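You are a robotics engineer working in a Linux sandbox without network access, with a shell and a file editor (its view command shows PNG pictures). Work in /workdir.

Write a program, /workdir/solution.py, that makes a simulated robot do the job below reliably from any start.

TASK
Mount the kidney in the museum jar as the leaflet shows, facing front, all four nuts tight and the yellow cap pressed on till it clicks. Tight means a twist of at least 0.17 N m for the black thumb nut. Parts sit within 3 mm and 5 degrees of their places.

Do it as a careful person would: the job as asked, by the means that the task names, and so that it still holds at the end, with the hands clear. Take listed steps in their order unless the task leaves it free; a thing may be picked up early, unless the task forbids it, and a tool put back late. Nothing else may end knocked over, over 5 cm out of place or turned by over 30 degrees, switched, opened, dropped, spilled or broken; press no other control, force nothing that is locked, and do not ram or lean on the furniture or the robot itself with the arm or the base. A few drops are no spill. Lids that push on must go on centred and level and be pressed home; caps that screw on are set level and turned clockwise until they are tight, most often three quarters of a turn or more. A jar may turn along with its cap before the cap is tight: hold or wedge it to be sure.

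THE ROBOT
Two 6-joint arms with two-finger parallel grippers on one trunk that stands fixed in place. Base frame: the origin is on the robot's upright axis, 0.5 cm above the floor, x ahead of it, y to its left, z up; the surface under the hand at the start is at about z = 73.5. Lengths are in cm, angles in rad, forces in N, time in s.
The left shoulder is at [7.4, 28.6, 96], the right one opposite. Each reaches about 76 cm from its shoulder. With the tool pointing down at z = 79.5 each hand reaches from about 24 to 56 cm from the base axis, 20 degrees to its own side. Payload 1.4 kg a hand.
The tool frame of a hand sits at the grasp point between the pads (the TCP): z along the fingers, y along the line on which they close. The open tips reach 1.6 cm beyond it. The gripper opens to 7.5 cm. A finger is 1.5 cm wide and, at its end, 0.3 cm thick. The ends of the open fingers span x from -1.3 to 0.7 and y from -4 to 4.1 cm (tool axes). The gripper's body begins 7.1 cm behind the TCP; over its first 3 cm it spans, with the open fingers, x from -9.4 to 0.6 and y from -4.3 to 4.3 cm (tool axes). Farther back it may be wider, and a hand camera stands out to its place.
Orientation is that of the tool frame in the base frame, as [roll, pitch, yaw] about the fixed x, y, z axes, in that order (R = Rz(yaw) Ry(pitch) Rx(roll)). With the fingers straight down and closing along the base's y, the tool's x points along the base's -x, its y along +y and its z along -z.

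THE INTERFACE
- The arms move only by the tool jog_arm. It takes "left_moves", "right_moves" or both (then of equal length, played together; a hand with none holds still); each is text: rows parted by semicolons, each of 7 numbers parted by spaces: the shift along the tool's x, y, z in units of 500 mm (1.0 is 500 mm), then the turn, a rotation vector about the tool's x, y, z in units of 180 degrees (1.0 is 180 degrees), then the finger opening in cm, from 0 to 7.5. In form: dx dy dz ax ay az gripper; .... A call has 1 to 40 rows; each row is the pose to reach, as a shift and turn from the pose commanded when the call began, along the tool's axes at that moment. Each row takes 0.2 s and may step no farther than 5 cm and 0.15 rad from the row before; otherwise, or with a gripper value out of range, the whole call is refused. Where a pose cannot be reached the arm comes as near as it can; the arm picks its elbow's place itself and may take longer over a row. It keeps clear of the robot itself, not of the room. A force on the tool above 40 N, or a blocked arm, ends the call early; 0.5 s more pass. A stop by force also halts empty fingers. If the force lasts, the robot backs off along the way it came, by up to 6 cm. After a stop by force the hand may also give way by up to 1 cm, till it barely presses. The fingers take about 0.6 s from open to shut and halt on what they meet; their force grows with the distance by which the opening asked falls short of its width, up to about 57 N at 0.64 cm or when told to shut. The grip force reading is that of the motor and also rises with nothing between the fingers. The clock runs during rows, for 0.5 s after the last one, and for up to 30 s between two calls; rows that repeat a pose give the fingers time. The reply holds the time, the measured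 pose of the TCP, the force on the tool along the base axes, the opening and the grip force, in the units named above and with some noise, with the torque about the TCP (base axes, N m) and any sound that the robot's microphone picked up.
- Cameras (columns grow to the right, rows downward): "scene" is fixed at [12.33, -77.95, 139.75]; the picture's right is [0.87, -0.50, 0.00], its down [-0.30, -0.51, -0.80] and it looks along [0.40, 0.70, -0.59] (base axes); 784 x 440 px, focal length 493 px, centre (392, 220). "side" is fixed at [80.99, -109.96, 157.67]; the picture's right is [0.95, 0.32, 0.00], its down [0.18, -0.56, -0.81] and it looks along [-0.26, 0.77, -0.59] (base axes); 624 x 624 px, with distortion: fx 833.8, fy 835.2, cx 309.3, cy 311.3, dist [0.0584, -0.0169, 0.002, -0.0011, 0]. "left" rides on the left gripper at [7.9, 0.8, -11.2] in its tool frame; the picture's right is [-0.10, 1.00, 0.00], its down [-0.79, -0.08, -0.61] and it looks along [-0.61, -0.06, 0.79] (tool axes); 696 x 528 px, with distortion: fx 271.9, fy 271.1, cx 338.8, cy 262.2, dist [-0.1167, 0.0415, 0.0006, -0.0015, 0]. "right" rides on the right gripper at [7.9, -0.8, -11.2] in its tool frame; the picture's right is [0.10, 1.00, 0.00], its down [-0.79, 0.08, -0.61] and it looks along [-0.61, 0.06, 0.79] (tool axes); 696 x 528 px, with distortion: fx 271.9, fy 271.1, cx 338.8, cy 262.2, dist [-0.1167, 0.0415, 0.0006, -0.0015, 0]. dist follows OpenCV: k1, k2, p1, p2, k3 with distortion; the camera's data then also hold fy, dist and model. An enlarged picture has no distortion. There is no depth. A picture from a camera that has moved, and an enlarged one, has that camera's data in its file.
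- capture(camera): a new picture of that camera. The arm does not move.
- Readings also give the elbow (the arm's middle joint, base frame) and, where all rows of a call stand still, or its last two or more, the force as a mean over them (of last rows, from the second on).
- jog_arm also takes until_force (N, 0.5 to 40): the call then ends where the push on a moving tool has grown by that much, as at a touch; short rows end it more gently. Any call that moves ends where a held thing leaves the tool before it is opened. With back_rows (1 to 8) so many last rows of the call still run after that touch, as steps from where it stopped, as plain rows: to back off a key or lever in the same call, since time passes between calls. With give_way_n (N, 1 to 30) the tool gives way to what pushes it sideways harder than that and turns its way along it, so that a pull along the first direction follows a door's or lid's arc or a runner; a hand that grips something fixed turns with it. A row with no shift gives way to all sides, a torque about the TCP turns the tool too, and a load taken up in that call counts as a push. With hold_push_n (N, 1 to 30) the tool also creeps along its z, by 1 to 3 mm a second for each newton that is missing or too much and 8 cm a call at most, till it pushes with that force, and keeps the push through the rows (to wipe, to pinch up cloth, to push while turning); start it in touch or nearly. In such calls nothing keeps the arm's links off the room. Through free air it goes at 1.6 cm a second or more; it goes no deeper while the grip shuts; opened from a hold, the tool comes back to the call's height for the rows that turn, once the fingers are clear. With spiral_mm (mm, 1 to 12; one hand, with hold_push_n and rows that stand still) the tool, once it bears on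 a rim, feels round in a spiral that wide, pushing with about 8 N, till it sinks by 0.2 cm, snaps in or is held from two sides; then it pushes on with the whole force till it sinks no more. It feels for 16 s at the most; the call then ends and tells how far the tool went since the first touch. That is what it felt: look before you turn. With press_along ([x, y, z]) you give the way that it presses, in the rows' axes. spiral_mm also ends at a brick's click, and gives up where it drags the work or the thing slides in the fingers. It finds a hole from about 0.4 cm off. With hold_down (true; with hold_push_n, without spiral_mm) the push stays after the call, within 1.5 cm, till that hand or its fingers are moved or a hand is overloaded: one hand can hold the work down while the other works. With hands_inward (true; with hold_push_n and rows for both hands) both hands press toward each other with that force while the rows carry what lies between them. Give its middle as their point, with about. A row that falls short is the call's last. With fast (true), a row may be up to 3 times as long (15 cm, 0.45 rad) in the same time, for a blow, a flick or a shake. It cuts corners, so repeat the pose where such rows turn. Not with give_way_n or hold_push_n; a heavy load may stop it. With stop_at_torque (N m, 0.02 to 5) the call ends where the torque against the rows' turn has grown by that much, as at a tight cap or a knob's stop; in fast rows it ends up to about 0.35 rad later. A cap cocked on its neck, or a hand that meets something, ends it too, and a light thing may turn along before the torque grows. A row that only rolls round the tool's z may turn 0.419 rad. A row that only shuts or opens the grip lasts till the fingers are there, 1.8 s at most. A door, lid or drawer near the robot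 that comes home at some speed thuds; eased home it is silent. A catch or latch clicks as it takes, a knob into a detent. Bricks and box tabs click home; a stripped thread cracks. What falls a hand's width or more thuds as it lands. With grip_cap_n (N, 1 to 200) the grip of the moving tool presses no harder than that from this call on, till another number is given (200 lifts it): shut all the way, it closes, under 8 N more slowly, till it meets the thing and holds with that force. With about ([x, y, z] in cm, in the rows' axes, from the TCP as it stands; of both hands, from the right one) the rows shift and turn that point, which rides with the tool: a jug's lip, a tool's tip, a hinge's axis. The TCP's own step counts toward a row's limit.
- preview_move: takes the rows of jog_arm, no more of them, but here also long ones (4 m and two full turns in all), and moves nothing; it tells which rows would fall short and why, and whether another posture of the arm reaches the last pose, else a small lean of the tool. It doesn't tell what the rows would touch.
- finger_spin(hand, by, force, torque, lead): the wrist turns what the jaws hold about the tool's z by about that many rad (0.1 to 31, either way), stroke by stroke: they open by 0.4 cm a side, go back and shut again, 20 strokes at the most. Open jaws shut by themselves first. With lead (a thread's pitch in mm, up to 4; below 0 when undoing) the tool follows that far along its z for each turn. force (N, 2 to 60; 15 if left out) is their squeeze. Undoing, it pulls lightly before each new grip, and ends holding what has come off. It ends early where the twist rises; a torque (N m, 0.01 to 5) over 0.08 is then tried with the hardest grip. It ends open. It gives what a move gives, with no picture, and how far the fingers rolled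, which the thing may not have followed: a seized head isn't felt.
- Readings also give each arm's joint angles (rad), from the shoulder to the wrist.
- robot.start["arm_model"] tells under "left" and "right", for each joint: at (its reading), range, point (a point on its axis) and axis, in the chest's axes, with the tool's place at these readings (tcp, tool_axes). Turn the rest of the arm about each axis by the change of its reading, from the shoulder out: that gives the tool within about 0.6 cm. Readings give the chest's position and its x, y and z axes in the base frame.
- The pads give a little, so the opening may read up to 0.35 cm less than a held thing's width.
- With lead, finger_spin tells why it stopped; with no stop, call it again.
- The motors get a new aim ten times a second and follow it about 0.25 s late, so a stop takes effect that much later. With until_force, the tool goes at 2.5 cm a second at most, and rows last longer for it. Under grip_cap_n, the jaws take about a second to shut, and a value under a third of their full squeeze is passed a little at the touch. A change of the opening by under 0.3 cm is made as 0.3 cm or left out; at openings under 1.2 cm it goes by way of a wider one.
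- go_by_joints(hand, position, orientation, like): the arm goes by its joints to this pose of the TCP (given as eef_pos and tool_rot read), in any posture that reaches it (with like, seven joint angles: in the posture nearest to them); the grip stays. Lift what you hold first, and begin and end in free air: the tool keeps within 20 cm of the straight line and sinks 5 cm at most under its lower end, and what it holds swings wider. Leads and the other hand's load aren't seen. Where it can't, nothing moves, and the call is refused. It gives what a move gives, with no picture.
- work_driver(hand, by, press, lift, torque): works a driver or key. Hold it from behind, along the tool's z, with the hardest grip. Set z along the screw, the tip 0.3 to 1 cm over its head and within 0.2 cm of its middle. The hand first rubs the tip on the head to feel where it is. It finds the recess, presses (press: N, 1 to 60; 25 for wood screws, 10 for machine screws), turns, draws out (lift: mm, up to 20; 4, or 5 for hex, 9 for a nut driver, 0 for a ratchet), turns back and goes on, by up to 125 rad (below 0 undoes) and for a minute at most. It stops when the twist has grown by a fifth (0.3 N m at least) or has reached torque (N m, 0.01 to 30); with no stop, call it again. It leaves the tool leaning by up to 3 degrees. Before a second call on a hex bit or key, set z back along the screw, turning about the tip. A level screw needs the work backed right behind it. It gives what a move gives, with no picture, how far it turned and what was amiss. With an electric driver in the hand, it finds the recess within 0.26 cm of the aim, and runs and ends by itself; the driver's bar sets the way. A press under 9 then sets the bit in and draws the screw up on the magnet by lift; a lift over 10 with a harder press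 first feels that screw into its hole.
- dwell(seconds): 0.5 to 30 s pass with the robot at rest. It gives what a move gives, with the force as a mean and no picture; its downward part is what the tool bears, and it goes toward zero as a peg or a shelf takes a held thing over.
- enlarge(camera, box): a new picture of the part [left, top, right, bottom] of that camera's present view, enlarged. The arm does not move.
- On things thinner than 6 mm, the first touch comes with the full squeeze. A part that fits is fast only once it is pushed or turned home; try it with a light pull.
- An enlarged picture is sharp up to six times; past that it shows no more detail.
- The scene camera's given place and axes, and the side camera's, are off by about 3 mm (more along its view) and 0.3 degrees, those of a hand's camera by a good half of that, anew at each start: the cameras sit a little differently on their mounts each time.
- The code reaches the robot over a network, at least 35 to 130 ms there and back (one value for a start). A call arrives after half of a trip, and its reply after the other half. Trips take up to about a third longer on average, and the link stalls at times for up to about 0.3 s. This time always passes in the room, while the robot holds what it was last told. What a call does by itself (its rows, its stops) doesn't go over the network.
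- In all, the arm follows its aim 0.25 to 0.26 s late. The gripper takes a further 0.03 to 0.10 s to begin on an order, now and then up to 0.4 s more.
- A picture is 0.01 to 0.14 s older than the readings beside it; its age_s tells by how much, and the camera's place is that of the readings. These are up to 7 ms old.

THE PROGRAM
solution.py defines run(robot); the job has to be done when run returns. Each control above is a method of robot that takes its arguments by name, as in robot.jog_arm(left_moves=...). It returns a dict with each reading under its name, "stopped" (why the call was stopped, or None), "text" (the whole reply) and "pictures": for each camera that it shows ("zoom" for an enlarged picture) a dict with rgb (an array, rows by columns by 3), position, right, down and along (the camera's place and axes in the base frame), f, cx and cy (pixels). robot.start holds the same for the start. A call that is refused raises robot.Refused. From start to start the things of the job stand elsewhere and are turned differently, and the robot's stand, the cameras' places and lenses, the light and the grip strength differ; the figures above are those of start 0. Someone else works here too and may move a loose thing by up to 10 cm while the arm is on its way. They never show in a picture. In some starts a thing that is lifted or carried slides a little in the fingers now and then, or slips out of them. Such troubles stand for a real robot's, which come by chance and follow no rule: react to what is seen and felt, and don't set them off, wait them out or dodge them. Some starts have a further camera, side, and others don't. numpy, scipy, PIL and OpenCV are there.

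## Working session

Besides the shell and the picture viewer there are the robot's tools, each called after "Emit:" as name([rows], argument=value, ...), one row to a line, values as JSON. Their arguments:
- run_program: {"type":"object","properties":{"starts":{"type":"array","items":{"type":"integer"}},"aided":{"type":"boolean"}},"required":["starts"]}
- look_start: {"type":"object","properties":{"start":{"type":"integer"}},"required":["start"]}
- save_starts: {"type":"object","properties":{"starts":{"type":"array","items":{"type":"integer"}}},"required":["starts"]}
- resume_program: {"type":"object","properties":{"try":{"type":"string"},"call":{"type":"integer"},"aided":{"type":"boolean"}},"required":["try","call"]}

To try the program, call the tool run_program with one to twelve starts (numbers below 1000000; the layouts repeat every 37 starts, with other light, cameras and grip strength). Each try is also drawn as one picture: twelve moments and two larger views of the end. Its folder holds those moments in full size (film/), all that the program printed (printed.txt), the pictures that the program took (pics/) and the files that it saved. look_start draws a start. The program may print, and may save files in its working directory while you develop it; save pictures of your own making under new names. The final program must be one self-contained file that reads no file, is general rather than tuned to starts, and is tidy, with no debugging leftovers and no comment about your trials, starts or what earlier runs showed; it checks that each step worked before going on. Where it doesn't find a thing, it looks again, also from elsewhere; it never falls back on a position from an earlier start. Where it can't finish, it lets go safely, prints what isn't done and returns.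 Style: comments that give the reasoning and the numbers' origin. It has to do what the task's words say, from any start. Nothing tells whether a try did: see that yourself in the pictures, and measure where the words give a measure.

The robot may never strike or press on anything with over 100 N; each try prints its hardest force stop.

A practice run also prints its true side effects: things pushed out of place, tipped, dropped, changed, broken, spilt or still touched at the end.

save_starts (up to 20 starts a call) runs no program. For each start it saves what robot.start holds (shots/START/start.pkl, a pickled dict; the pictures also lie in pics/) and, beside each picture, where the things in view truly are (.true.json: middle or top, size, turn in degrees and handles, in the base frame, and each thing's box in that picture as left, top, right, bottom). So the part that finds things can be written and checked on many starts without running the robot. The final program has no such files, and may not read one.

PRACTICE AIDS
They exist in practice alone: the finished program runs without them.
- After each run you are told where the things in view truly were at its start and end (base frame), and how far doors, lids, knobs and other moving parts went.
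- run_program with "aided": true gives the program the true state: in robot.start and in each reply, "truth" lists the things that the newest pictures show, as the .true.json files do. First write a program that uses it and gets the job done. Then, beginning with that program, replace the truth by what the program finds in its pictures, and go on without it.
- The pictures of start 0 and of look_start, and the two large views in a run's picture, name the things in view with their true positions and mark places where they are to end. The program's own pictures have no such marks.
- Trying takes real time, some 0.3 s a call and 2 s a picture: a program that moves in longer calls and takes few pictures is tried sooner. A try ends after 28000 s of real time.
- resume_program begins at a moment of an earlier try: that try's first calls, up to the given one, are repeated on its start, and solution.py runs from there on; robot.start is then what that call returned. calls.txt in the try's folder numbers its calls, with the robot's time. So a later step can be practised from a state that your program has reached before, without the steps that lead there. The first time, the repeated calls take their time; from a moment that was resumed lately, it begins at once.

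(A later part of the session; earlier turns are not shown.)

```bash
cd /workdir && cat p/3_vision.py
```

```text
# ---------------------------------------------------------------------------
# The belief: where the things are and how the arms' readings err, as one
# Gaussian that each picture sharpens (an iterated Kalman filter). The things
# thus double as calibration targets for the arms.
# ---------------------------------------------------------------------------

SEEN = 0.42        # an outline counts as found from this fit on: wrong places give up to 0.35, right ones 0.6 and more


def on_table(distance, angle):
    """The spread of a pose that can only slide and turn on a level top."""
    return [distance, distance, 0, 0, 0, angle]


class Frame:
    """An uncertain pose that rides on a parent frame."""

    def __init__(self, belief, T, parent, spread):
        self.belief, self.value, self.parent = belief, T, parent
        self.at_first = parent, T, spread
        self.slots = len(belief.covariance) + np.arange(len(spread))
        self.shape = None
        self.placed = True
        belief.covariance = block_diag(belief.covariance, np.diag(np.square(spread)))
        belief.frames.append(self)

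    def local(self):
        return self.value

    def move(self, step):
        self.value = nudge(self.value, step)

    def twists(self):
        """The nudge that each of its numbers gives it."""
        return np.eye(6)

    def chain(self):
        return [self] + (self.parent.chain() if self.parent else [])

    @property
    def known(self):
        return all(frame.placed for frame in self.chain())

    @property
    def pose(self):
        return self.parent.pose @ self.local() if self.parent else self.local()

    def loosen(self, spread):
        self.belief.covariance[self.slots, self.slots] += np.square(spread)

    def put(self, parent, T, spread):
        """Forget what was known: it is now about at T on that parent."""
        self.parent, self.value, self.placed = parent, T, True
        self.belief.covariance[self.slots] = self.belief.covariance[:, self.slots] = 0
        self.loosen(spread)


class Thing(Frame):
    def __init__(self, belief, name, shape):
        super().__init__(belief, np.eye(4), None, np.zeros(6))
        self.name, self.shape, self.placed = name, shape, False
        self.round = name in ("nut", "cap")
        self.tracked = True        # whether it is still looked for in pictures

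    def may_slide(self, distance):
        """Allow for its having slid and turned by about so much on what it stands on."""
        R = self.value[:3, :3]
        ways = block_diag(R.T, R.T) * on_table(distance, distance * (norm(R[:2, 2]) / 2 if self.round else 1 / 9))
        self.belief.covariance[np.ix_(self.slots, self.slots)] += ways @ ways.T


class Tool(Frame):
    """The true tool, given the joint readings. Each joint has an offset and some play, and gives under the
    arm's weight; the first one bears no weight, and trails its motor by the backlash of its gears instead.
    Over the last centimetre of the reach the readings run off further, by a centimetre or so."""

    # Sizes, from fits of the hand cameras' true poses to their readings (rad; rad; rad, then rad per N m; rad).
    OFFSET = np.array([0.005, 0.015, 0.015, 0.04, 0.03, 0.06])
    PLAY = np.array([0.8, 0.8, 0.8, 1.5, 2.0, 2.5]) * 1e-3
    GIVE = np.array([2, 0.8, 0.8, 7, 7, 0]) * 1e-3
    STRETCH = np.array([0.025, 0.025, 0.025, 0.01, 0.005, 0.005])

    def __init__(self, belief, shoulder):
        super().__init__(belief, np.r_[np.zeros(12), self.GIVE, np.zeros(6)], shoulder,
                         np.r_[self.OFFSET, self.PLAY, 0.6 * self.GIVE, self.STRETCH])
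        self.readings = np.zeros(6)
        self.slack = 0.0          # where the first joint lies in its backlash, from -1 to 1

    def shares(self, q):
        """How much offset, play, give and stretch count at a posture."""
        bend = q[..., 2:3] + np.arctan2(24.5, 6)
        return 1, 1, weight_torques(q) + [self.slack, 0, 0, 0, 0, 0], np.clip(1 - bend / 0.4, 0, 1)

    def error(self, q):
        return sum(part * share for part, share in zip(self.value.reshape(4, 6), self.shares(q)))

    def local(self):
        return forward(self.readings + self.error(self.readings))

    def move(self, step):
        self.value = self.value + step

    def twists(self):
        R = self.local()[:3, :3].T
        J = block_diag(R, R) @ jacobian(self.readings + self.error(self.readings))
        return np.hstack([J * share for share in self.shares(self.readings)])

    def read(self, q):
        """Take new readings. What was learnt of the play fades as the arm moves."""
        kept = np.exp(-np.abs(q - self.readings).max() / 0.1)
        self.slack = np.clip(self.slack - (q - self.readings)[0] / self.GIVE[0], -1, 1)
        self.readings = q
        self.value = self.value * np.repeat([1, kept, 1, 1], 6)
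        self.belief.covariance[self.slots[6:12]] *= kept
        self.belief.covariance[:, self.slots[6:12]] *= kept
        self.loosen(np.r_[np.zeros(6), self.PLAY * np.sqrt(1 - kept ** 2), np.zeros(12)])


class View:
    """An enlarged (hence undistorted) picture. It holds good until its camera moves."""

    def __init__(self, picture, camera):
        self.camera, self.rgb, self.f = camera, picture["rgb"], picture["f"]
        self.centre = np.array([picture["cx"], picture["cy"]]) - 0.5
        self.size = np.array(self.rgb.shape[1::-1])
        self.smooth = cv2.GaussianBlur(self.rgb.astype(np.float32), (0, 0), 0.9)

    def project(self, points):
        seen = apply(inv(self.camera.pose), points)
        return seen[..., :2] / np.maximum(seen[..., 2:], 1e-3) * self.f + self.centre


def sample(picture, pixels):
    u, v = np.moveaxis(pixels.clip(-9, 9999).astype(np.float32), -1, 0)
    return cv2.remap(picture, u, v, cv2.INTER_LINEAR, borderMode=cv2.BORDER_REPLICATE)


class Outline:
    """Points along the edges of a thing that a view should show, and the edges found beside them."""

    SPACING = 5        # pixels between the points
    KEPT = 8           # edges kept for each point

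    def __init__(self, view, thing):
        self.view, self.thing = view, thing
        E, W, C = thing.shape.edges, thing.pose, view.camera.pose
        a, b, first, second = E[:, 0:3], E[:, 3:6], E[:, 6:9], E[:, 9:12]
        eye = (inv(W) @ C)[:3, 3]
        facing = [((eye - a) * n).sum(1) > 0 for n in (first, second)]
        rim = facing[0] != facing[1]
        shown = rim | (facing[0] & facing[1] & (E[:, 17] > 0))
        length = norm(view.project(apply(W, a)) - view.project(apply(W, b))).clip(0, 1500) * shown
        ends = np.cumsum(length)
        along = np.arange(self.SPACING / 2, ends[-1], self.SPACING)
        i = np.searchsorted(ends, along)
        points = b[i] + (a[i] - b[i]) * ((ends[i] - along) / length[i])[:, None]
        outward = unit(np.cross(b[i] - a[i], points - eye))
        outward = outward * np.sign((outward * (first + second)[i]).sum(1))[:, None] @ W[:3, :3].T
        world = apply(W, points)
        pixels = view.project(world)
        pixel_size = norm(world - C[:3, 3])[:, None] / view.f
        good = (pixels > 4).all(1) & (pixels < view.size - 5).all(1)
        good[good] = ~thing.belief.hidden(C[:3, 3], world[good])
        # An outline that runs right beside something nearer would be taken for that one's.
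        beside = world + (2.5 * outward + 10 * unit(C[:3, 3] - world)) * pixel_size
        check = good & rim[i]
        good[check] = ~thing.belief.hidden(C[:3, 3], beside[check])
        i = i[good]
        self.points, self.pixels, self.pixel_size = points[good], pixels[good], pixel_size[good, 0]
        self.normals = unit((outward[good] @ C[:3, :3])[:, :2])
        self.tint, self.level = E[i, 12:15] * rim[i, None], E[i, 15]
        self.weight = E[i, 16] * np.where(rim[i], 1, E[i, 17])
        self.stride = np.clip(length[i] / 20, 0.7, 2.5)

    def search(self, reach):
        """Find the strongest edges within `reach` pixels across the outline, averaging along it."""
        across = np.arange(-reach - 2, reach + 3)
        line = self.pixels[:, None] + self.normals[:, None] * across[:, None]
        tangent = (self.normals[:, ::-1] * [1, -1] * self.stride[:, None])[:, None]
        profile = sum(sample(self.view.smooth, line + k * tangent) for k in range(-2, 3)) / 5
        change = (profile[:, :-2] - profile[:, 2:]) / 2
        slope = np.where(self.tint.any(1)[:, None], np.einsum("nsc,nc->ns", change, self.tint), norm(change) / 1.73)
        before, here, after = slope[:, :-2], slope[:, 1:-1], slope[:, 2:]
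        peaks = np.where((here > before) & (here >= after) & (here > 0), here, 0)
        places = across[2:-2] + (0.5 * (before - after) / np.minimum(before - 2 * here + after, -1e-6)).clip(-0.5, 0.5)
        best = np.argsort(-peaks, axis=1)[:, :self.KEPT]
        peaks = np.take_along_axis(peaks, best, 1) ** 2
        self.places = np.take_along_axis(places, best, 1)
        self.clarity = peaks / (peaks + self.level[:, None] ** 2 + 0.02 * peaks[:, :1])

    def slopes(self):
        """How far each point moves across the outline (pixels) with each number of the belief."""
        C = self.view.camera.pose
        world = apply(self.thing.pose, self.points)
        seen = apply(inv(C), world)
        depth = seen[:, 2:]
        pull = np.c_[self.normals, -(self.normals * seen[:, :2] / depth).sum(1)] * self.view.f / depth @ C[:3, :3].T
        return self.thing.belief.slopes(self.thing, self.view.camera, world, pull)

    def matches(self):
        """For each point, how much better an edge lies under it now than a little to its sides (up to 1)."""
        now = ((self.view.project(apply(self.thing.pose, self.points)) - self.pixels) * self.normals).sum(1)
        blur = np.hypot(1.0, 0.02 / self.pixel_size)[:, None]
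        chance = np.mean([nearest_edge(self.places, self.clarity, now + k, blur)[1] for k in (-7, -5, 5, 7)])
        return (nearest_edge(self.places, self.clarity, now, blur)[1] - chance) / max(0.8 - chance, 0.3)


def nearest_edge(places, clarity, now, blur):
    """The way to the edge that each point most likely belongs to, and the trust in it."""
    likely = clarity * np.exp(-0.5 * ((places - now[:, None]) / blur) ** 2)
    return (likely * places).sum(1) / (likely.sum(1) + 1e-12) - now, likely.max(1) / (likely.max(1) + 0.25)


class Belief:
    def __init__(self):
        self.frames = []
        self.covariance = np.zeros((0, 0))
        self.random = np.random.default_rng(0)
        self.evidence = 0.0        # how much the outlines explained of the last pictures

    def save(self):
        return self.covariance.copy(), [(f.value, f.parent, f.placed) for f in self.frames]

    def restore(self, saved):
        self.covariance = saved[0].copy()
        for frame, state in zip(self.frames, saved[1]):
            frame.value, frame.parent, frame.placed = state

    def move(self, step):
        for frame in self.frames:
            frame.move(step[frame.slots])

    def hidden(self, eye, points):
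        """Which points have a solid between them and the eye."""
        if len(points) > 4000:
            return np.concatenate([self.hidden(eye, part) for part in np.array_split(points, len(points) // 2000)])
        out = np.zeros(len(points), bool)
        for frame in self.frames:
            if frame.known and frame.shape and len(points):
                planes = (np.vstack(frame.shape.solids) @ inv(frame.pose)).astype(np.float32)
                starts = np.cumsum([0] + [len(s) for s in frame.shape.solids[:-1]])
                rate = planes[:, :3] @ (points - eye).astype(np.float32).T + np.float32(1e-9)
                # Solids count 0.1 mm smaller, so that they don't hide their own edges.
                cut = -(planes[:, :3] @ eye + planes[:, 3] + 0.01).astype(np.float32)[:, None] / rate
                enters = np.maximum.reduceat(np.where(rate < 0, cut, 0), starts).clip(0, None)
                leaves = np.minimum.reduceat(np.where(rate > 0, cut, 1), starts).clip(None, 1)
                out |= ((0 < enters) & (enters < leaves)).any(0)
        return out

    def slopes(self, mover, watcher, points, directions):
        """How far points on one frame move along directions, as seen from another, with each number."""
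        J = np.zeros((len(points), len(self.covariance)))
        for frame in set(mover.chain()) ^ set(watcher.chain()):
            W = frame.pose
            local = np.c_[directions @ W[:3, :3], np.cross(points - W[:3, 3], directions) @ W[:3, :3]]
            J[:, frame.slots] = local @ frame.twists() * (1 if frame in mover.chain() else -1)
        return J

    def measure(self, slopes, misses, spread):
        """Take in measurements, each good to `spread`, that exceed what was believed by `misses`."""
        PJ = self.covariance @ slopes.T
        gain = PJ @ inv(slopes @ PJ + np.eye(len(slopes)) * spread ** 2)
        self.move(gain @ misses)
        self.covariance = self.covariance - gain @ PJ.T

    def sight(self, thing, camera, place, spread):
        """Take in that a thing's upright axis passes within `spread` cm of the line of sight to a place."""
        point = np.r_[thing.pose[:2, 3], place[2]]
        across = np.linalg.svd([place - camera.pose[:3, 3]])[2][1:]
        self.measure(self.slopes(thing, camera, np.array([point, point]), across), across @ (place - point), spread)

    def doubt(self, mover, watcher, points=((0, 0, 0),)):
        """The widest standard deviation of points on one frame, as seen from another."""
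        widest = 0
        for point in apply(mover.pose, points):
            J = self.slopes(mover, watcher, np.tile(point, (3, 1)), np.eye(3))
            widest = max(widest, np.linalg.eigvalsh(J @ self.covariance @ J.T)[-1])
        return np.sqrt(widest)

    def _hunt(self, A, places, clarity, weight, gone, width, reach):
        """Cross-entropy search, along the ways in which the belief is least sure, for the step that
        lays most points on edges. Steps count in standard deviations; A turns them into pixels."""
        pick = self.random.choice(len(weight), 300, p=weight / weight.sum())
        _, sizes, ways = np.linalg.svd(A[pick], full_matrices=False)
        ways = ways[:max(1, min(10, (sizes > 0.4 * np.sqrt(len(pick))).sum()))]
        pixels = np.arange(-reach - 1, reach + 2)
        moves = (A[pick] @ ways.T).astype(np.float32)
        blurs = np.geomspace(max(reach / 9, 1.5), 1.3, 9)
        tables = [np.pad((clarity[pick, :, None] * np.exp(-0.5 * ((places[pick, :, None] - pixels[1:-1]) / blur) ** 2))
                         .max(1), ((0, 0), (1, 1))).astype(np.float32).ravel() for blur in blurs]
        rows = np.arange(len(pick)) * len(pixels)
        found = []
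        for start in width * np.array([0.3, 0.7, 1.0, 1.4])[:2 + 2 * (reach > 20)]:
            middle, root = np.zeros(len(ways)), np.eye(len(ways)) * start
            for table in tables:
                steps = middle + self.random.standard_normal((800, len(ways))) @ root.T
                at = (steps.astype(np.float32) @ moves.T + (reach + 1.5)).clip(0, len(pixels) - 1).astype(np.int32)
                score = table[rows + at].sum(1) - 0.4 * ((steps + ways @ gone) ** 2).sum(1)
                best = steps[np.argsort(-score)[:40]]
                middle = best[:12].mean(0)
                root = np.linalg.cholesky(np.atleast_2d(np.cov(best.T)) + 0.12 * root @ root.T)
            found.append((score.max(), middle @ ways))
        return max(found, key=lambda f: f[0])[1]

    def _fit(self, pairs, widths, moved):
        """Lay outlines, given as (view, thing), on their pictures, searching so many standard deviations
        wide in turn. `moved` is how far the mean has come already from where the covariance was centred.
        Returns that anew, and for each outline its fit (0 by chance, 1 at best) and its weight."""
        n = len(moved)
        root = np.linalg.cholesky(self.covariance + 1e-12 * np.eye(n))
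        gone, information = np.linalg.solve(root, moved), np.eye(n)
        for width in widths:
            outlines = [o for o in (Outline(*pair) for pair in pairs) if len(o.points) >= 12]
            if not outlines:
                break
            A = np.vstack([o.slopes() for o in outlines]) @ root
            doubt = np.percentile(norm(A), 95) * width
            reach = int(np.clip(2.5 * doubt, 10, 120))
            for o in outlines:
                o.search(reach)
            places, clarity, pixel_size = (np.concatenate([getattr(o, name) for o in outlines])
                                           for name in ("places", "clarity", "pixel_size"))
            # Errors along an outline hang together: count it as 40 free points at most, each good
            # to 0.6 pixels and to 0.15 mm of the shape.
            weight = np.concatenate([o.weight * min(1, 40 / o.weight.sum()) for o in outlines])
            worth = weight / (0.6 ** 2 + (0.015 / pixel_size) ** 2)
            step = self._hunt(A, places, clarity, weight, gone, width, reach) if doubt > 1.5 else np.zeros(n)
            for blur in np.geomspace(2.2, 0.9, 8):
                way, trust = nearest_edge(places, clarity, A @ step, np.hypot(blur, 0.012 / pixel_size)[:, None])
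                weighted = A.T * (worth * trust)
                information = weighted @ A + np.eye(n)
                step = step + np.linalg.solve(information, weighted @ way - step - gone)
            self.move(root @ step)
            gone += step
        self.covariance = root @ np.linalg.solve(information, root.T)
        return root @ gone, {(o.view, o.thing): (np.average(o.matches(), weights=o.weight), o.weight.sum())
                             for o in outlines}

    def _fit_in_turn(self, views, things):
        """Fit things to one picture after the other, searching wider while an outline fits badly,
        then all outlines that did fit together."""
        prior, moved, fits = self.covariance.copy(), np.zeros(len(self.covariance)), {}
        for view in views:
            before, tries = self.save(), []
            for width in 1, 2, 4:
                self.restore(before)
                step, found = self._fit([(view, thing) for thing in things], (width, 0.3, 0), np.zeros_like(moved))
                tries.append((sum(fit * np.sqrt(weight) for fit, weight in found.values()) / width ** 0.15,
                              step, found, self.save()))
                if all(fit > 0.65 for fit, _ in found.values()):
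                    break
            _, step, found, after = max(tries, key=lambda t: t[0])
            fits.update(found)
            good = any(fit > SEEN for fit, _ in found.values())
            self.restore(after if good else before)
            moved += step * good
        self.covariance = prior
        fits.update(self._fit([pair for pair in fits if fits[pair][0] > SEEN], (0, 0), moved)[1])
        return fits

    def observe(self, views, things):
        """Take in pictures of some things. The first picture can mislead, as of a sheet seen edge on, so
        where they disagree each gets its turn at being first. Returns the fit for each camera and thing."""
        before, tries = self.save(), []
        for first in range(max(len(views), 1)):
            self.restore(before)
            fits = self._fit_in_turn(views[first:] + views[:first], things)
            tries.append((sum(fit * np.sqrt(weight) for fit, weight in fits.values()), fits, self.save()))
            if all(fit > 0.6 for fit, _ in fits.values()):
                break
        self.evidence, fits, after = max(tries, key=lambda t: t[0])
        self.restore(after)
        return {(view.camera, thing): fit for (view, thing), (fit, _) in fits.items()}


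# ---------------------------------------------------------------------------
# First guesses, by colour, on a picture laid flat on the table.
# ---------------------------------------------------------------------------

MAP_STEP = 1 / 3
MAP_X, MAP_Y = np.arange(15, 98, MAP_STEP), np.arange(-75, 70, MAP_STEP)     # a little more than the arms reach
YAWS = np.arange(-180, 0, 5) * DEG           # those at which a thing's front is toward the robot

# For each kind: colour, the height at which that shows, half sizes of the patch and of its hole.
PATCHES = {"jar": ("dark", 1.2, (9, 6.5), (5.5, 3.2)), "holder": ("wood", 1.0, (7, 6), (0, 0)),
           "gasket": ("red", 1.8, (8.2, 5.3), (5.2, 2.8)), "lid": (None, 0.7, (8.2, 5.3), (0, 0)),
           "nut": ("dark", 1.0, (1.2, 1.2), (0, 0)), "cap": ("yellow", 1.0, (1.3, 1.3), (0, 0))}


def flatten(view, table, height):
    """A view laid on the level at that height over the table, and which cells of the map it shows."""
    points = grid(MAP_X, MAP_Y, [table.pose[2, 3] + height])
    pixels = view.project(points)
    shown = (pixels > 0).all(1) & (pixels < view.size).all(1)
    shown[shown] = ~table.belief.hidden(view.camera.pose[:3, 3], points[shown])
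    shown = shown.reshape(len(MAP_X), len(MAP_Y))
    flat = sample(view.smooth, pixels.reshape(len(MAP_X), len(MAP_Y), 2)) + 8
    if shown.any():
        flat /= np.median(flat[shown], axis=0)       # most of it is grey: this takes out the colour cast
    return flat, shown


def stencil(size, yaw):
    """The x and y, in a thing's own axes, of the cells round it."""
    radius = int((np.hypot(*size) + 2) / MAP_STEP)
    cells = np.arange(-radius, radius + 1) * MAP_STEP
    return apply(turn("z", -yaw), grid(cells, cells, [0]))[:, :2].T.reshape(2, len(cells), -1)


def ramp(value, zero, one):
    return np.clip((value - zero) / (one - zero), 0, 1)


def colour_scores(flat, shown, colour, size, hole):
    """For each yaw and each cell, how much more of a colour a patch there has than its surroundings."""
    flat = np.where(shown[..., None], flat, 1)
    light = flat.mean(2)
    red, green, blue = np.moveaxis(flat, 2, 0) / light
    small = size[0] < 2
    light = light * 80 / cv2.medianBlur((light * 80).clip(1, 255).astype(np.uint8), 25 if small else 121)
    evidence = shown * {"dark": ramp(light, 0.9, 0.55) * ramp(abs(red - blue), 0.45, 0.25),
                        "red": ramp(red - green, 0.3, 0.5),
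                        "yellow": ramp(green - blue, 0.2, 0.45) * ramp(red - green, 0.55, 0.4),
                        "wood": ramp(red - blue, 0.1, 0.22) * ramp(red - green, 0.45, 0.3)}[colour]
    for yaw in YAWS[:1] if small else YAWS:
        x, y = np.abs(stencil(size, yaw))
        outside = np.hypot(x, y) - size[0] if small else np.maximum(x - size[0], y - size[1])
        patch = (outside < 0) & ~((x < hole[0]) & (y < hole[1]))
        around = (outside > 0.7) & (outside < 2)
        yield cv2.filter2D(evidence.astype(np.float32), -1, patch / patch.sum() - 1.5 * around / around.sum())


def edges_of(picture):
    """The slope of the light, down + i right, squared so that an edge counts alike from either side.
    From 1 % a pixel on it is a clear edge, and the size goes toward 1."""
    light = cv2.GaussianBlur(np.log(picture[..., 0]), (0, 0), 0.8)      # greenish glass shows best in red
    slope = (cv2.Sobel(light, -1, 0, 1) + 1j * cv2.Sobel(light, -1, 1, 0)) / 8
    return slope ** 2 / (abs(slope) ** 2 + 0.01 ** 2)


def edge_scores(flat, shown, size):
    """For each yaw and each cell, how well edges run along all four sides of a clear rectangle there."""
    edges = edges_of(flat) * cv2.erode(shown.astype(np.uint8), np.ones((5, 5)))
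    for yaw in YAWS:
        x, y = stencil(size, yaw)
        facing = (edges * np.exp(-2j * yaw)).real.astype(np.float32)
        sides = [(1, (abs(x - end) < 0.35) & (abs(y) < size[1])) for end in both(size[0])]
        sides += [(-1, (abs(y - end) < 0.35) & (abs(x) < size[0])) for end in both(size[1])]
        scores = [cv2.filter2D(sign * facing, -1, side / side.sum()).clip(0.01, 1) for sign, side in sides]
        yield np.prod(scores, 0) ** 0.25


def likeness(view, kind, table):
    colour, height, size, hole = PATCHES[kind]
    flat, shown = flatten(view, table, height)
    scores = colour_scores(flat, shown, colour, size, hole) if colour else edge_scores(flat, shown, size)
    return np.array(list(scores)).clip(0, None), shown


def round_about(centre, radius):
    """A map that is 1 near a place and fades out at about that radius."""
    return np.exp(-(norm(grid(MAP_X, MAP_Y) - centre) / radius) ** 4).reshape(len(MAP_X), len(MAP_Y))


def guesses(views, kind, table, chance):
    """Likely places of that kind of thing, given a map of where it is to be expected: best first, each as
    (camera, place, yaw, that camera's own score). A thing on the table shows alike in every view, unlike
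    its picture on the leaflet."""
    maps = [likeness(view, kind, table) for view in views]
    accord = sum(np.array([cv2.dilate(s, np.ones((4, 4))) for s in scores]) * shown for scores, shown in maps)
    accord *= chance / (sum(shown for _, shown in maps) + 0.5)
    found = []
    for view, (scores, _) in zip(views, maps):
        merit = accord * np.sqrt(scores)
        best = merit.max(0)
        for i, j in np.argwhere((best == cv2.dilate(best, np.ones((9, 9)))) & (best > 0.01)):
            place = np.array([MAP_X[i], MAP_Y[j], table.pose[2, 3] + PATCHES[kind][1]])
            found.append((best[i, j], view.camera, place, YAWS[merit[:, i, j].argmax()], scores[:, i, j].max()))
    return [f[1:] for f in sorted(found, key=lambda f: -f[0])]


# ---------------------------------------------------------------------------
# First guesses for a sheet that has fallen, and may stand, lean or lie anyhow.
# ---------------------------------------------------------------------------

SHEET_CORNERS = grid(both(5.1), [0], (0, SHEET_HEIGHT))[[0, 1, 3, 2]]
SHEET_RIM = np.linspace(SHEET_CORNERS, np.roll(SHEET_CORNERS, 1, 0), 9, axis=1)[:, 1:-1].reshape(-1, 3)

# For each sheet: points that show its colour, and points just beside those.
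MARKS = {"blue plate": (grid(np.linspace(-4.5, 4.5, 5), [0], np.linspace(0.6, 10.6, 5)),
                        SHEET_RIM * 1.14 - [0, 0, 0.8]),
         "kidney mount": (np.vstack([grid((-2.2, -1.1), [-1], np.linspace(3, 8.2, 5)), grid((-1, 0), [-1], (2, 9.2)),
                                     grid((1, 2, 3), [-0.8], [6.8])]),
                          np.vstack([grid([-3.8], [-1], (3, 5.6, 8.2)), grid((-2, 0, 1.8), [-1], (0.3, 10.9)),
                                     grid((1.8, 2.8), [-1], (2, 4.4, 9.2))]))}


def tint(view, sheet, gasket):
    """How much each pixel has of the plate's blue or the kidney's red, which is but a faint pink through
    its glass. The gasket has the same hue."""
    picture = cv2.GaussianBlur(view.smooth + 8, (0, 0), 1.2)
    picture /= np.median(picture, (0, 1))
    red, green, blue = np.moveaxis(picture, 2, 0) / picture.mean(2)
    if sheet.name == "blue plate":
        return ramp(blue - red, 0.08, 0.25)
    outline = view.project(apply(gasket.pose, grid(both(8.6), both(5.7), (0, GASKET_THICKNESS)))).clip(-9999, 9999)
    pink = ramp(red - 2 * green + blue, 0.005, 0.04) * ramp(red - blue, 0.03, 0.08)
    return cv2.fillConvexPoly(pink, cv2.convexHull(outline.astype(np.int32)), 0)


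def sheet_guesses(views, sheet, places, gasket):
    """Likely poses of a sheet, best first. Its colour, seen in all views, tells at which of some places it is.
    Of many turns there, those that best lay its marks on the colour and its rim on edges are bettered at random."""
    inside, outside = MARKS[sheet.name]
    middle, random = inside.mean(0), sheet.belief.random
    layers = [np.dstack([tint(view, sheet, gasket), edges.real, edges.imag])
              for view, edges in ((view, edges_of(view.smooth + 8)) for view in views)]

    def blurred(cm):
        sizes = [cm * view.f / norm(places.mean(0) - view.camera.pose[:3, 3]) for view in views]
        return [cv2.GaussianBlur(layer, (0, 0), size) * np.float32([1, size / 2, size / 2])
                for layer, size in zip(layers, sizes)]

    def merit(poses, pictures):
        total = 0
        for view, picture in zip(views, pictures):
            within, beside, rim = (view.project(apply(poses, marks - middle)) for marks in (inside, outside, SHEET_RIM))
            sides = unit(np.gradient(rim.reshape(len(poses), 4, -1, 2), axis=2)) @ [1, -1j]
            along = ((sample(picture, rim) @ [0, 1, 1j]).reshape(sides.shape) / sides ** 2).real.clip(0, 1)
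            colour = sample(picture, within)[..., 0].mean(1) - sample(picture, beside)[..., 0].mean(1)
            total += colour + along.mean((1, 2))
        return total

    pictures = blurred(1.2)
    place = places[sum(sample(p, view.project(places[None]))[0, :, 0] for view, p in zip(views, pictures)).argmax()]
    poses = nudge(shift(*place), np.c_[np.zeros((6000, 3)), Rotation.random(6000, random).as_rotvec()])
    poses = poses[np.argsort(-merit(poses, blurred(0.8)))[:200:3]]
    for cm in np.geomspace(0.8, 0.15, 9):
        steps = random.normal(size=(len(poses), 60, 6)) * np.linspace(0, cm * np.repeat([1.2, 0.3], 3), 60)
        tries = nudge(np.repeat(poses, 60, 0), steps.reshape(-1, 6))
        merits = merit(tries, blurred(cm)).reshape(-1, 60)
        poses = tries[merits.argmax(1) + 60 * np.arange(len(poses))]
    order = np.argsort(-merits.max(1))
    poses = poses[order] @ shift(*-middle)
    corners = apply(poses, SHEET_CORNERS)
    again = np.tril(norm(corners[:, None] - corners).max(-1) < 1.2, -1).any(1)
    log('merits', merits.max(1)[order][~again][:6])
    return poses[~again]
```

```bash
cd /workdir && cat p/5_bench.py
```

```text
# ---------------------------------------------------------------------------
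# The bench: both arms, the things, and the ways between them.
# ---------------------------------------------------------------------------

def box_distance(points, boxes):
    """From each point to the nearest of some boxes; below zero inside one."""
    beyond = np.abs(points[..., None, :] - boxes.mean(2)) - (boxes[:, :, 1] - boxes[:, :, 0]) / 2
    return (norm(beyond.clip(0, None)) + beyond.max(-1).clip(None, 0)).min(-1)


def found(fits, alone=0.7):
    """Whether the fits of a thing in several views, best first, show that it is where it is believed to be."""
    return len(fits) > 0 and (fits[0] > alone or np.mean(fits[:2]) > 0.55)


def lying(thing, place, T):
    """The pose on the table of a round part that is turned like T, with its middle over a place."""
    return shift(*place - apply(T, [(0, 0, MIDDLE)])[0, :2], -apply(T, thing.shape.edges[:, :3])[:, 2].min()) @ T


class Bench:
    AMPLE = 6.0        # clearances aren't worked out beyond this
    # Between them, these poses of the hands show all of the table that they reach:
    # x, y to the hand's own side, z, and the degrees by which it turns inward and leans.
    LOOKOUTS = ((31, 25, 110, 10, 27), (44, 24, 101, -5, 35), (40, 38, 103, 30, 35), (28, 25, 98, 25, 18),
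                (32, 44, 101, -25, 22))

    def __init__(self, robot):
        self.robot = robot
        self.belief = belief = Belief()
        self.table = Frame(belief, shift(z=73.8), None, [0, 0, 0.9, 0, 0, 0])
        self.scene = Camera(robot, belief, "scene", None, np.eye(4), [0.3, 0.3, 0.5, 0.005, 0.005, 0.005])
        self.arms = self.left, self.right = [Arm(robot, belief, side, self.on_reply) for side in ("left", "right")]
        self.jar = Thing(belief, "jar", jar_shape())
        self.holder = Thing(belief, "holder", holder_shape())
        self.plate = Thing(belief, "blue plate", plate_shape())
        self.mount = Thing(belief, "kidney mount", mount_shape())
        self.gasket = Thing(belief, "gasket", gasket_shape())
        self.rest = Thing(belief, "gasket rest", rest_shape())
        self.lid = Thing(belief, "lid", lid_shape())
        self.cap = Thing(belief, "cap", cap_shape())
        self.nuts = [Thing(belief, "nut", nut_shape()) for _ in STUDS]
        self.things = [f for f in belief.frames if isinstance(f, Thing)]
        # The two sheets stand loosely in the holder's slots.
        self.plate.put(self.holder, shift(0, 3.6, 0.78), [0.2, 0.07, 0, 0.02, 0, 0.008])
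        self.mount.put(self.holder, shift(0, -2.37, 0.78) @ turn("x", 0.025), [0.2, 0.07, 0, 0.025, 0, 0.008])
        self.fits = {}         # for each camera and thing, how well its outline last fitted
        self.heard = ""
        self.upset = set()     # the parts that may no longer lie as they did at the start

    def on_reply(self, reply):
        for arm in self.arms:
            arm.take(reply)
        self.heard += reply["text"]

    def other(self, arm):
        return self.right if arm is self.left else self.left

    def eyes(self, arm):
        return [arm.camera, self.other(arm).camera, self.scene]

    def family(self, thing):
        """A thing and what rides on it."""
        return [t for t in self.things if t.known and thing in t.chain()]

    def group(self, thing):
        """The family of the thing that bears this one, or else its own."""
        return self.family(thing.parent if thing.parent in self.things else thing)

    # -- Room to move -------------------------------------------------------

    def room(self, arm, q, opening=None, ignoring=(), load=True):
        """For each posture, the clearance from the table, the things and the robot itself."""
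        middles, radii = arm.balls(q, opening, load)
        clear = np.full(middles.shape[:-1], self.AMPLE) + radii
        near = middles[..., 0] < BODY[:, 0].max() + clear
        clear[near] = np.minimum(clear[near], box_distance(middles[near], BODY))
        # Ignoring the table excuses only the fingers and their load, which are points.
        clear = np.minimum(clear, middles[..., 2] - self.table.pose[2, 3] + 9 * (radii == 0) * (self.table in ignoring))
        for thing in self.things:
            if thing.known and thing not in ignoring and thing is not arm.held:
                local, boxes = apply(inv(thing.pose), middles), thing.shape.boxes
                bounds = np.array([np.c_[boxes.min((0, 2)), boxes.max((0, 2))]])
                near = box_distance(local, bounds) < clear
                clear[near] = np.minimum(clear[near], box_distance(local[near], boxes))
        frames = links(q)
        folded = box_distance(apply(inv(frames[1]) @ frames[6], CAMERA_BALLS[:, :3]), UPPER_ARM) - CAMERA_BALLS[:, 3]
        clear = np.minimum((clear - radii).min(-1), folded.min(-1))
        other = self.other(arm)
        return clear if other in ignoring else np.minimum(clear, self.apart(arm, q, other.q))

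    def apart(self, arm, q, others):
        """The clearance between the arms, less the 3 cm that the robot wants between its own parts."""
        sets = []
        for a, postures in (arm, q), (self.other(arm), np.atleast_2d(others)):
            middles, radii = a.balls(postures, 7.5, load=False)
            keep = (radii > 0) | (np.arange(len(radii)) % 11 == 0)
            sets.append((middles[..., keep, :], radii[keep]))
        (mine, radii), (theirs, their_radii) = sets
        distance = cdist(mine.reshape(-1, 3), theirs.reshape(-1, 3)) - np.tile(their_radii, len(theirs))
        return (distance.min(1).reshape(mine.shape[:-1]) - radii).min(-1) - 3

    def route(self, arm, goal):
        """A short way to a posture that keeps 2 cm clear: straight, else by raised or drawn-in
        postures, else by paths that branch out at random from both ends."""
        def detours(q, scatter):
            T = arm.pose_at(q)
            inward, back = unit((arm.shoulder.pose - T)[:2, 3]), -unit(T[:2, 2])
            poses = [nudge(shift(*aside, up) @ T, scatter * self.belief.random.normal(size=6) * np.repeat([1, 0.08], 3))
                     for aside in ((0, 0), 3 * back, 7 * inward, 16 * inward) for up in (0, 5, 11, 18, 26)]
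            postures, ease = arm.solve(np.array(poses[1:]))
            return [p for p in postures[ease > 0.3] if self.room(arm, p) > 2] + [self.parking(arm)]

        def length(a, b):
            return np.abs(a - b) @ [40, 40, 30, 15, 12, 5]      # about the lever of each joint

        def free(a, b):
            key = a.tobytes() + b.tobytes()
            if key not in tried:
                along = np.linspace(0, 1, int(length(a, b) / 2.5) + 3)
                clear = self.room(arm, a + along[:, None] * (b - a))
                # Near an end that is itself close to something, it is enough not to come closer.
                needed = np.minimum(clear[0] + along * length(a, b) / 16, clear[-1] + (1 - along) * length(a, b) / 16)
                tried[key] = (clear > np.minimum(needed - 0.3, 2)).all()
            return tried[key]

        def open_path(path):
            return all(map(free, path, path[1:]))

        tried, starts, ends = {}, [[arm.q]], [[goal]]
        for scatter in [0] + [3] * 7:
            for paths in starts, ends:
                paths[:] = filter(open_path, paths)
                path = paths[self.belief.random.integers(len(paths))]
                paths += [path + [q] for q in detours(path[-1], scatter)]
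            ways = sorted(((a + b[::-1], a, b) for a in starts for b in ends),
                          key=lambda w: sum(map(length, w[0], w[0][1:])))
            budget = len(tried) + 200
            for way, a, b in ways:
                if len(tried) < budget and open_path(a) and open_path(b) and free(a[-1], b[-1]):
                    return way[1:]
        return None

    def go(self, arm, q, way=None):
        """Through free air to a posture, more slowly with a load."""
        way = way or self.route(arm, q)
        if not way:
            raise Trouble(f"there is no clear way for the {arm.side} arm")
        arm.follow(way, 2.5 if arm.held else 4.0)

    def travel(self, arm, T, later=()):
        """Through free air to T. The other arm makes way for that and for the poses that come later."""
        postures, ease = arm.solve(np.array([T, *later]))
        if ease[0] < 0.02:
            raise Trouble(f"the {arm.side} arm can't reach there")
        other, straight = self.other(arm), np.linspace(arm.q, postures[0], 12)[1:]
        way = self.apart(arm, np.vstack([straight, postures]), other.q).min() > 2 and self.route(arm, postures[0])
        if not way:
            self.park(other)
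        self.go(arm, postures[0], way)
        if arm.adrift:
            arm.tie()

    def parking(self, arm):
        T = shift(31, 42 * arm.outward, 105) @ leaning(25 * DEG * arm.outward, 35 * DEG)
        return inverse(inv(SHOULDERS[arm.side]) @ T)[0]

    def park(self, arm):
        """Out of the way. Rows are relative, so this also ties the command to a known pose again."""
        q = self.parking(arm)
        if np.abs(q - arm.told).max() > 1e-6:
            arm.trim = np.zeros(6)
            self.go(arm, q)
            arm.tie()

    # -- Looking ------------------------------------------------------------

    def watch(self, arm, points, across=None, later=(), slope=35 * DEG):
        """Bring an arm's camera to see these points from near by, down at about that slope, and if it
        can be, square to the direction `across`. It keeps clear of the other arm's later poses."""
        middle, size = points.mean(0), norm(np.ptp(points, axis=0))
        nearest = max(21, 1.4 * size)
        heading, dip, distance, skew = grid(np.arange(-130, 131, 10) * DEG, np.arange(12, 76, 9) * DEG,
                                            nearest + np.array([0, 4, 9, 15, 23]), np.array([-28, 0, 28]) * DEG).T
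        sight = np.c_[np.cos(heading) * np.cos(dip), np.sin(heading) * np.cos(dip), -np.sin(dip)]
        eyes = middle - sight * distance[:, None]
        # The part of the picture that the hand leaves free lies round 10 degrees over the tool's z.
        T = shift(*eyes.T) @ turn("z", heading + skew) @ turn("y", 100 * DEG + dip) @ shift(*-arm.camera.value[:3, 3])
        q, ease = arm.solve(T)
        merit = -distance / 20 - 1.5 * abs(dip - slope) - 0.5 * abs(skew) - 0.2 * np.abs(q - arm.q).max(1)
        if across is not None:
            merit -= 2.5 * (unit(sight[:, :2]) @ unit(across[:2])) ** 2
        other = self.other(arm)
        taken = np.vstack([other.q, *(other.solve(T)[0] for T in later)])
        best, seen = None, 0
        arm.tool.placed = arm.shoulder.placed = False
        for i in sorted(np.flatnonzero(ease > 0.8), key=lambda i: -merit[i]):
            if seen > 60 or best and best[0] > merit[i]:
                break
            if self.apart(arm, q[i], taken) > 2.5 and self.room(arm, q[i]) > 3:
                seen += 1
                worth = merit[i] - 3 * self.belief.hidden(eyes[i], points + 0.3 * unit(eyes[i] - points)).mean()
                best = max(best, (worth, i)) if best else (worth, i)
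        arm.tool.placed = arm.shoulder.placed = True
        way = best and self.route(arm, q[best[1]])
        if way:
            arm.follow(way)
        return bool(way)

    def pictures(self, cameras, things, points=None):
        """Views of some things, or of these points of them, by each camera that sees them."""
        self.on_reply(self.robot.dwell(seconds=0.5))
        if points is None:
            points = np.vstack([apply(t.pose, t.shape.points) for t in things])
        return [c.look(points, 0.6 + 2 * max(self.belief.doubt(t, c) for t in things))
                for c in cameras if c.sees(points + unit(c.pose[:3, 3] - points)).mean() > 0.15]

    def look(self, cameras, things, points=None):
        """Picture some things and fit them. Returns each one's fits, best first."""
        things = [t for t in things if t.tracked]
        fits = self.belief.observe(self.pictures(cameras, things, points), things)
        self.fits.update(fits)
        return {thing: sorted((fit for (_, t), fit in fits.items() if t is thing), reverse=True) for thing in things}

    def astray(self, camera, things):
        """Whether a camera should have seen some of these things and saw none: then the belief has it wrong."""
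        return max((self.fits[camera, thing] for thing in things if (camera, thing) in self.fits), default=1) < SEEN

    def confirm(self, wanted, cameras, points=None):
        """Make sure that things are about where they were believed to be. What stands on the
        table may have been nudged: if in doubt, look again more widely and with all cameras.
        Half the outline of a nut will then do: no more of it shows before the jar's black foot."""
        things = list(dict.fromkeys(t for thing in wanted for t in self.group(thing)))
        for chosen, nudged, least in (cameras, 0.04, 0.62), (self.eyes(self.left), 0.5, 0.47):
            saved = self.belief.save()
            for thing in things:
                if thing.parent is self.table:
                    thing.may_slide(nudged)
            fits = self.look(chosen, things, points)
            missing = [thing for thing in wanted if not found(fits[thing], least if thing in self.nuts else 0.62)]
            if not missing and not all(self.astray(camera, things) for camera in cameras):
                return
            self.belief.restore(saved)
        raise Trouble(f"I don't see the {(missing or wanted)[0].name} where it should be")

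    def lay(self, thing, place, yaw):
        """Suppose that a thing stands on the table about there. A flat part that has been upset
        may lie aslant, partly on something low."""
        aslant = thing in self.upset and not thing.round
        height = REST_HEIGHT * (0.5 if aslant else thing is self.gasket)
        thing.put(self.table, shift(*place[:2], height) @ turn("z", yaw), on_table(5, 0 if thing.round else 0.12))
        if aslant:
            thing.loosen([0, 0, 0.6, 0.1, 0.08, 0])

    def try_poses(self, thing, views, poses, spread, slid):
        """Of some rough poses of a thing on the table, take the one that explains the most edges."""
        saved, tries = self.belief.save(), []
        for T in poses:
            self.belief.restore(saved)
            thing.put(self.table, T, spread)
            thing.may_slide(slid)
            self.belief.observe(views, [thing])
            tries.append((self.belief.evidence, self.belief.save()))
        log('lies', np.array([t[0] for t in tries]))
        self.belief.restore(max(tries, key=lambda t: t[0])[1])

    def tell_lie(self, thing, cameras):
        """A round part may have landed upright, upside down or on its side."""
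        poses = [lying(thing, thing.value[:2, 3], turn("z", yaw) @ turn("y", tilt))
                 for yaw, tilt in [(0, 0), (0, np.pi), *grid(np.arange(8) * np.pi / 4, [np.pi / 2])]]
        self.try_poses(thing, self.pictures(cameras, [thing]), poses, np.zeros(6), 0.6)

    def find(self, thing, views):
        """Follow up the likely places in wide views with enlarged ones, till the thing's outline fits.
        The kit lies round the jar; what someone has moved is within 10 cm of where it was."""
        chance = round_about(self.jar.pose[:2, 3] if self.jar.known else (55, 8), 50)
        if thing.parent is self.table:
            chance += 4 * round_about(thing.pose[:2, 3], 13)
        places = guesses(views, thing.name, self.table, chance)
        cameras, tried = [view.camera for view in views], []
        low = [self.rest, self.cap, *self.nuts] * (not thing.round)      # a flat part may lie over these
        others = [t for t in self.things if t.known and t not in low]

        def taken(place):
            half_width = thing.shape.boxes[0][1, 1]
            return any(box_distance(apply(inv(t.pose), [place]), t.shape.boxes) < 0.8 * half_width for t in others)

        for camera, place, yaw, _ in places:
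            if taken(place) or any(norm(place - p) < 2 and abs(yaw - y) < 0.3 for p, y in tried) or len(tried) == 5:
                continue
            tried.append((place, yaw))
            saved = self.belief.save()
            self.lay(thing, place, yaw)
            self.belief.sight(thing, camera, place, 0.8)
            # A hand's camera may at first point 10 degrees off, so what it shows best counts, even if far away.
            for view in views:
                reach = 4 * self.belief.doubt(thing, view.camera)
                near = [(score, tuple(p)) for c, p, _, score in places
                        if c is view.camera is not camera and norm((p - thing.pose[:3, 3])[:2]) < reach]
                if near:
                    self.belief.sight(thing, view.camera, np.array(max(near)[1]), 0.8)
            fallen = thing.round and thing in self.upset
            if fallen:
                self.tell_lie(thing, cameras)
            fits = self.look(cameras, self.family(thing))[thing]
            by_chance = fallen and sum(fit > SEEN for fit in fits) < 2      # of many lies, one may fit one picture
            if found(fits) and not by_chance and not taken([*thing.pose[:2, 3], place[2]]):
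                agreeing = [view for view in views if not self.astray(view.camera, [thing])]
                if len(agreeing) < len(views) and not thing.round:      # a camera that was misled mustn't learn from it
                    self.belief.restore(saved)
                    return self.find(thing, agreeing)
                if thing is self.gasket and abs(thing.value[2, 3] - REST_HEIGHT) < 0.15:
                    self.rest.put(self.table, shift(z=-REST_HEIGHT) @ thing.value, np.zeros(6))
                return True
            self.belief.restore(saved)
        return False

    def lookouts(self, arms):
        """Bring these arms to one lookout after the other, and yield the cameras to look with."""
        for x, y, z, inward, lean in self.LOOKOUTS:
            for arm in arms:
                T = shift(x, y * arm.outward, z) @ leaning(-inward * DEG * arm.outward, lean * DEG)
                if len(arms) == 2 or self.apart(arm, arm.solve(T)[0], self.other(arm).q) > 3:
                    self.travel(arm, T)
            yield [arm.camera for arm in arms] + [self.scene]

    def survey(self, things):
        """From above, with all cameras, check that things are where they were, and find those that
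        aren't; if need be, look again from other places."""
        free = [arm for arm in self.arms if not arm.held]
        unchecked, large = [thing for thing in things if thing.known], [thing for thing in things if not thing.round]
        for cameras in self.lookouts(free):
            self.fits.clear()
            while unchecked:
                thing = unchecked.pop(0)
                thing.may_slide(0.4)
                thing.placed = found(self.look(cameras, self.family(thing))[thing])
            lost = [thing for thing in things if not thing.known]
            if lost:
                area = [grid((30, 50, 80), (-52, 0, 48), [self.table.pose[2, 3]])]
                area += [thing.pose[:3, 3] + rectangle(18, 18, 0) for thing in lost if thing.parent is self.table]
                self.on_reply(self.robot.dwell(seconds=0.5))
                views = [camera.look(np.vstack(area)) for camera in cameras]
                for thing in lost:
                    self.find(thing, views)
            for arm in free:
                seen = [t for (c, t), fit in self.fits.items()
                        if c is not arm.camera and fit > SEEN and t in large and t.known]
                if self.astray(arm.camera, seen):      # learn that arm's errors anew
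                    for frame in arm.shoulder, arm.tool:
                        frame.put(*frame.at_first)
                    for thing in things:
                        thing.placed = False
            if all(thing.known for thing in things):
                return
        raise Trouble("I can't find the " + " or the ".join(t.name for t in things if not t.known))
```

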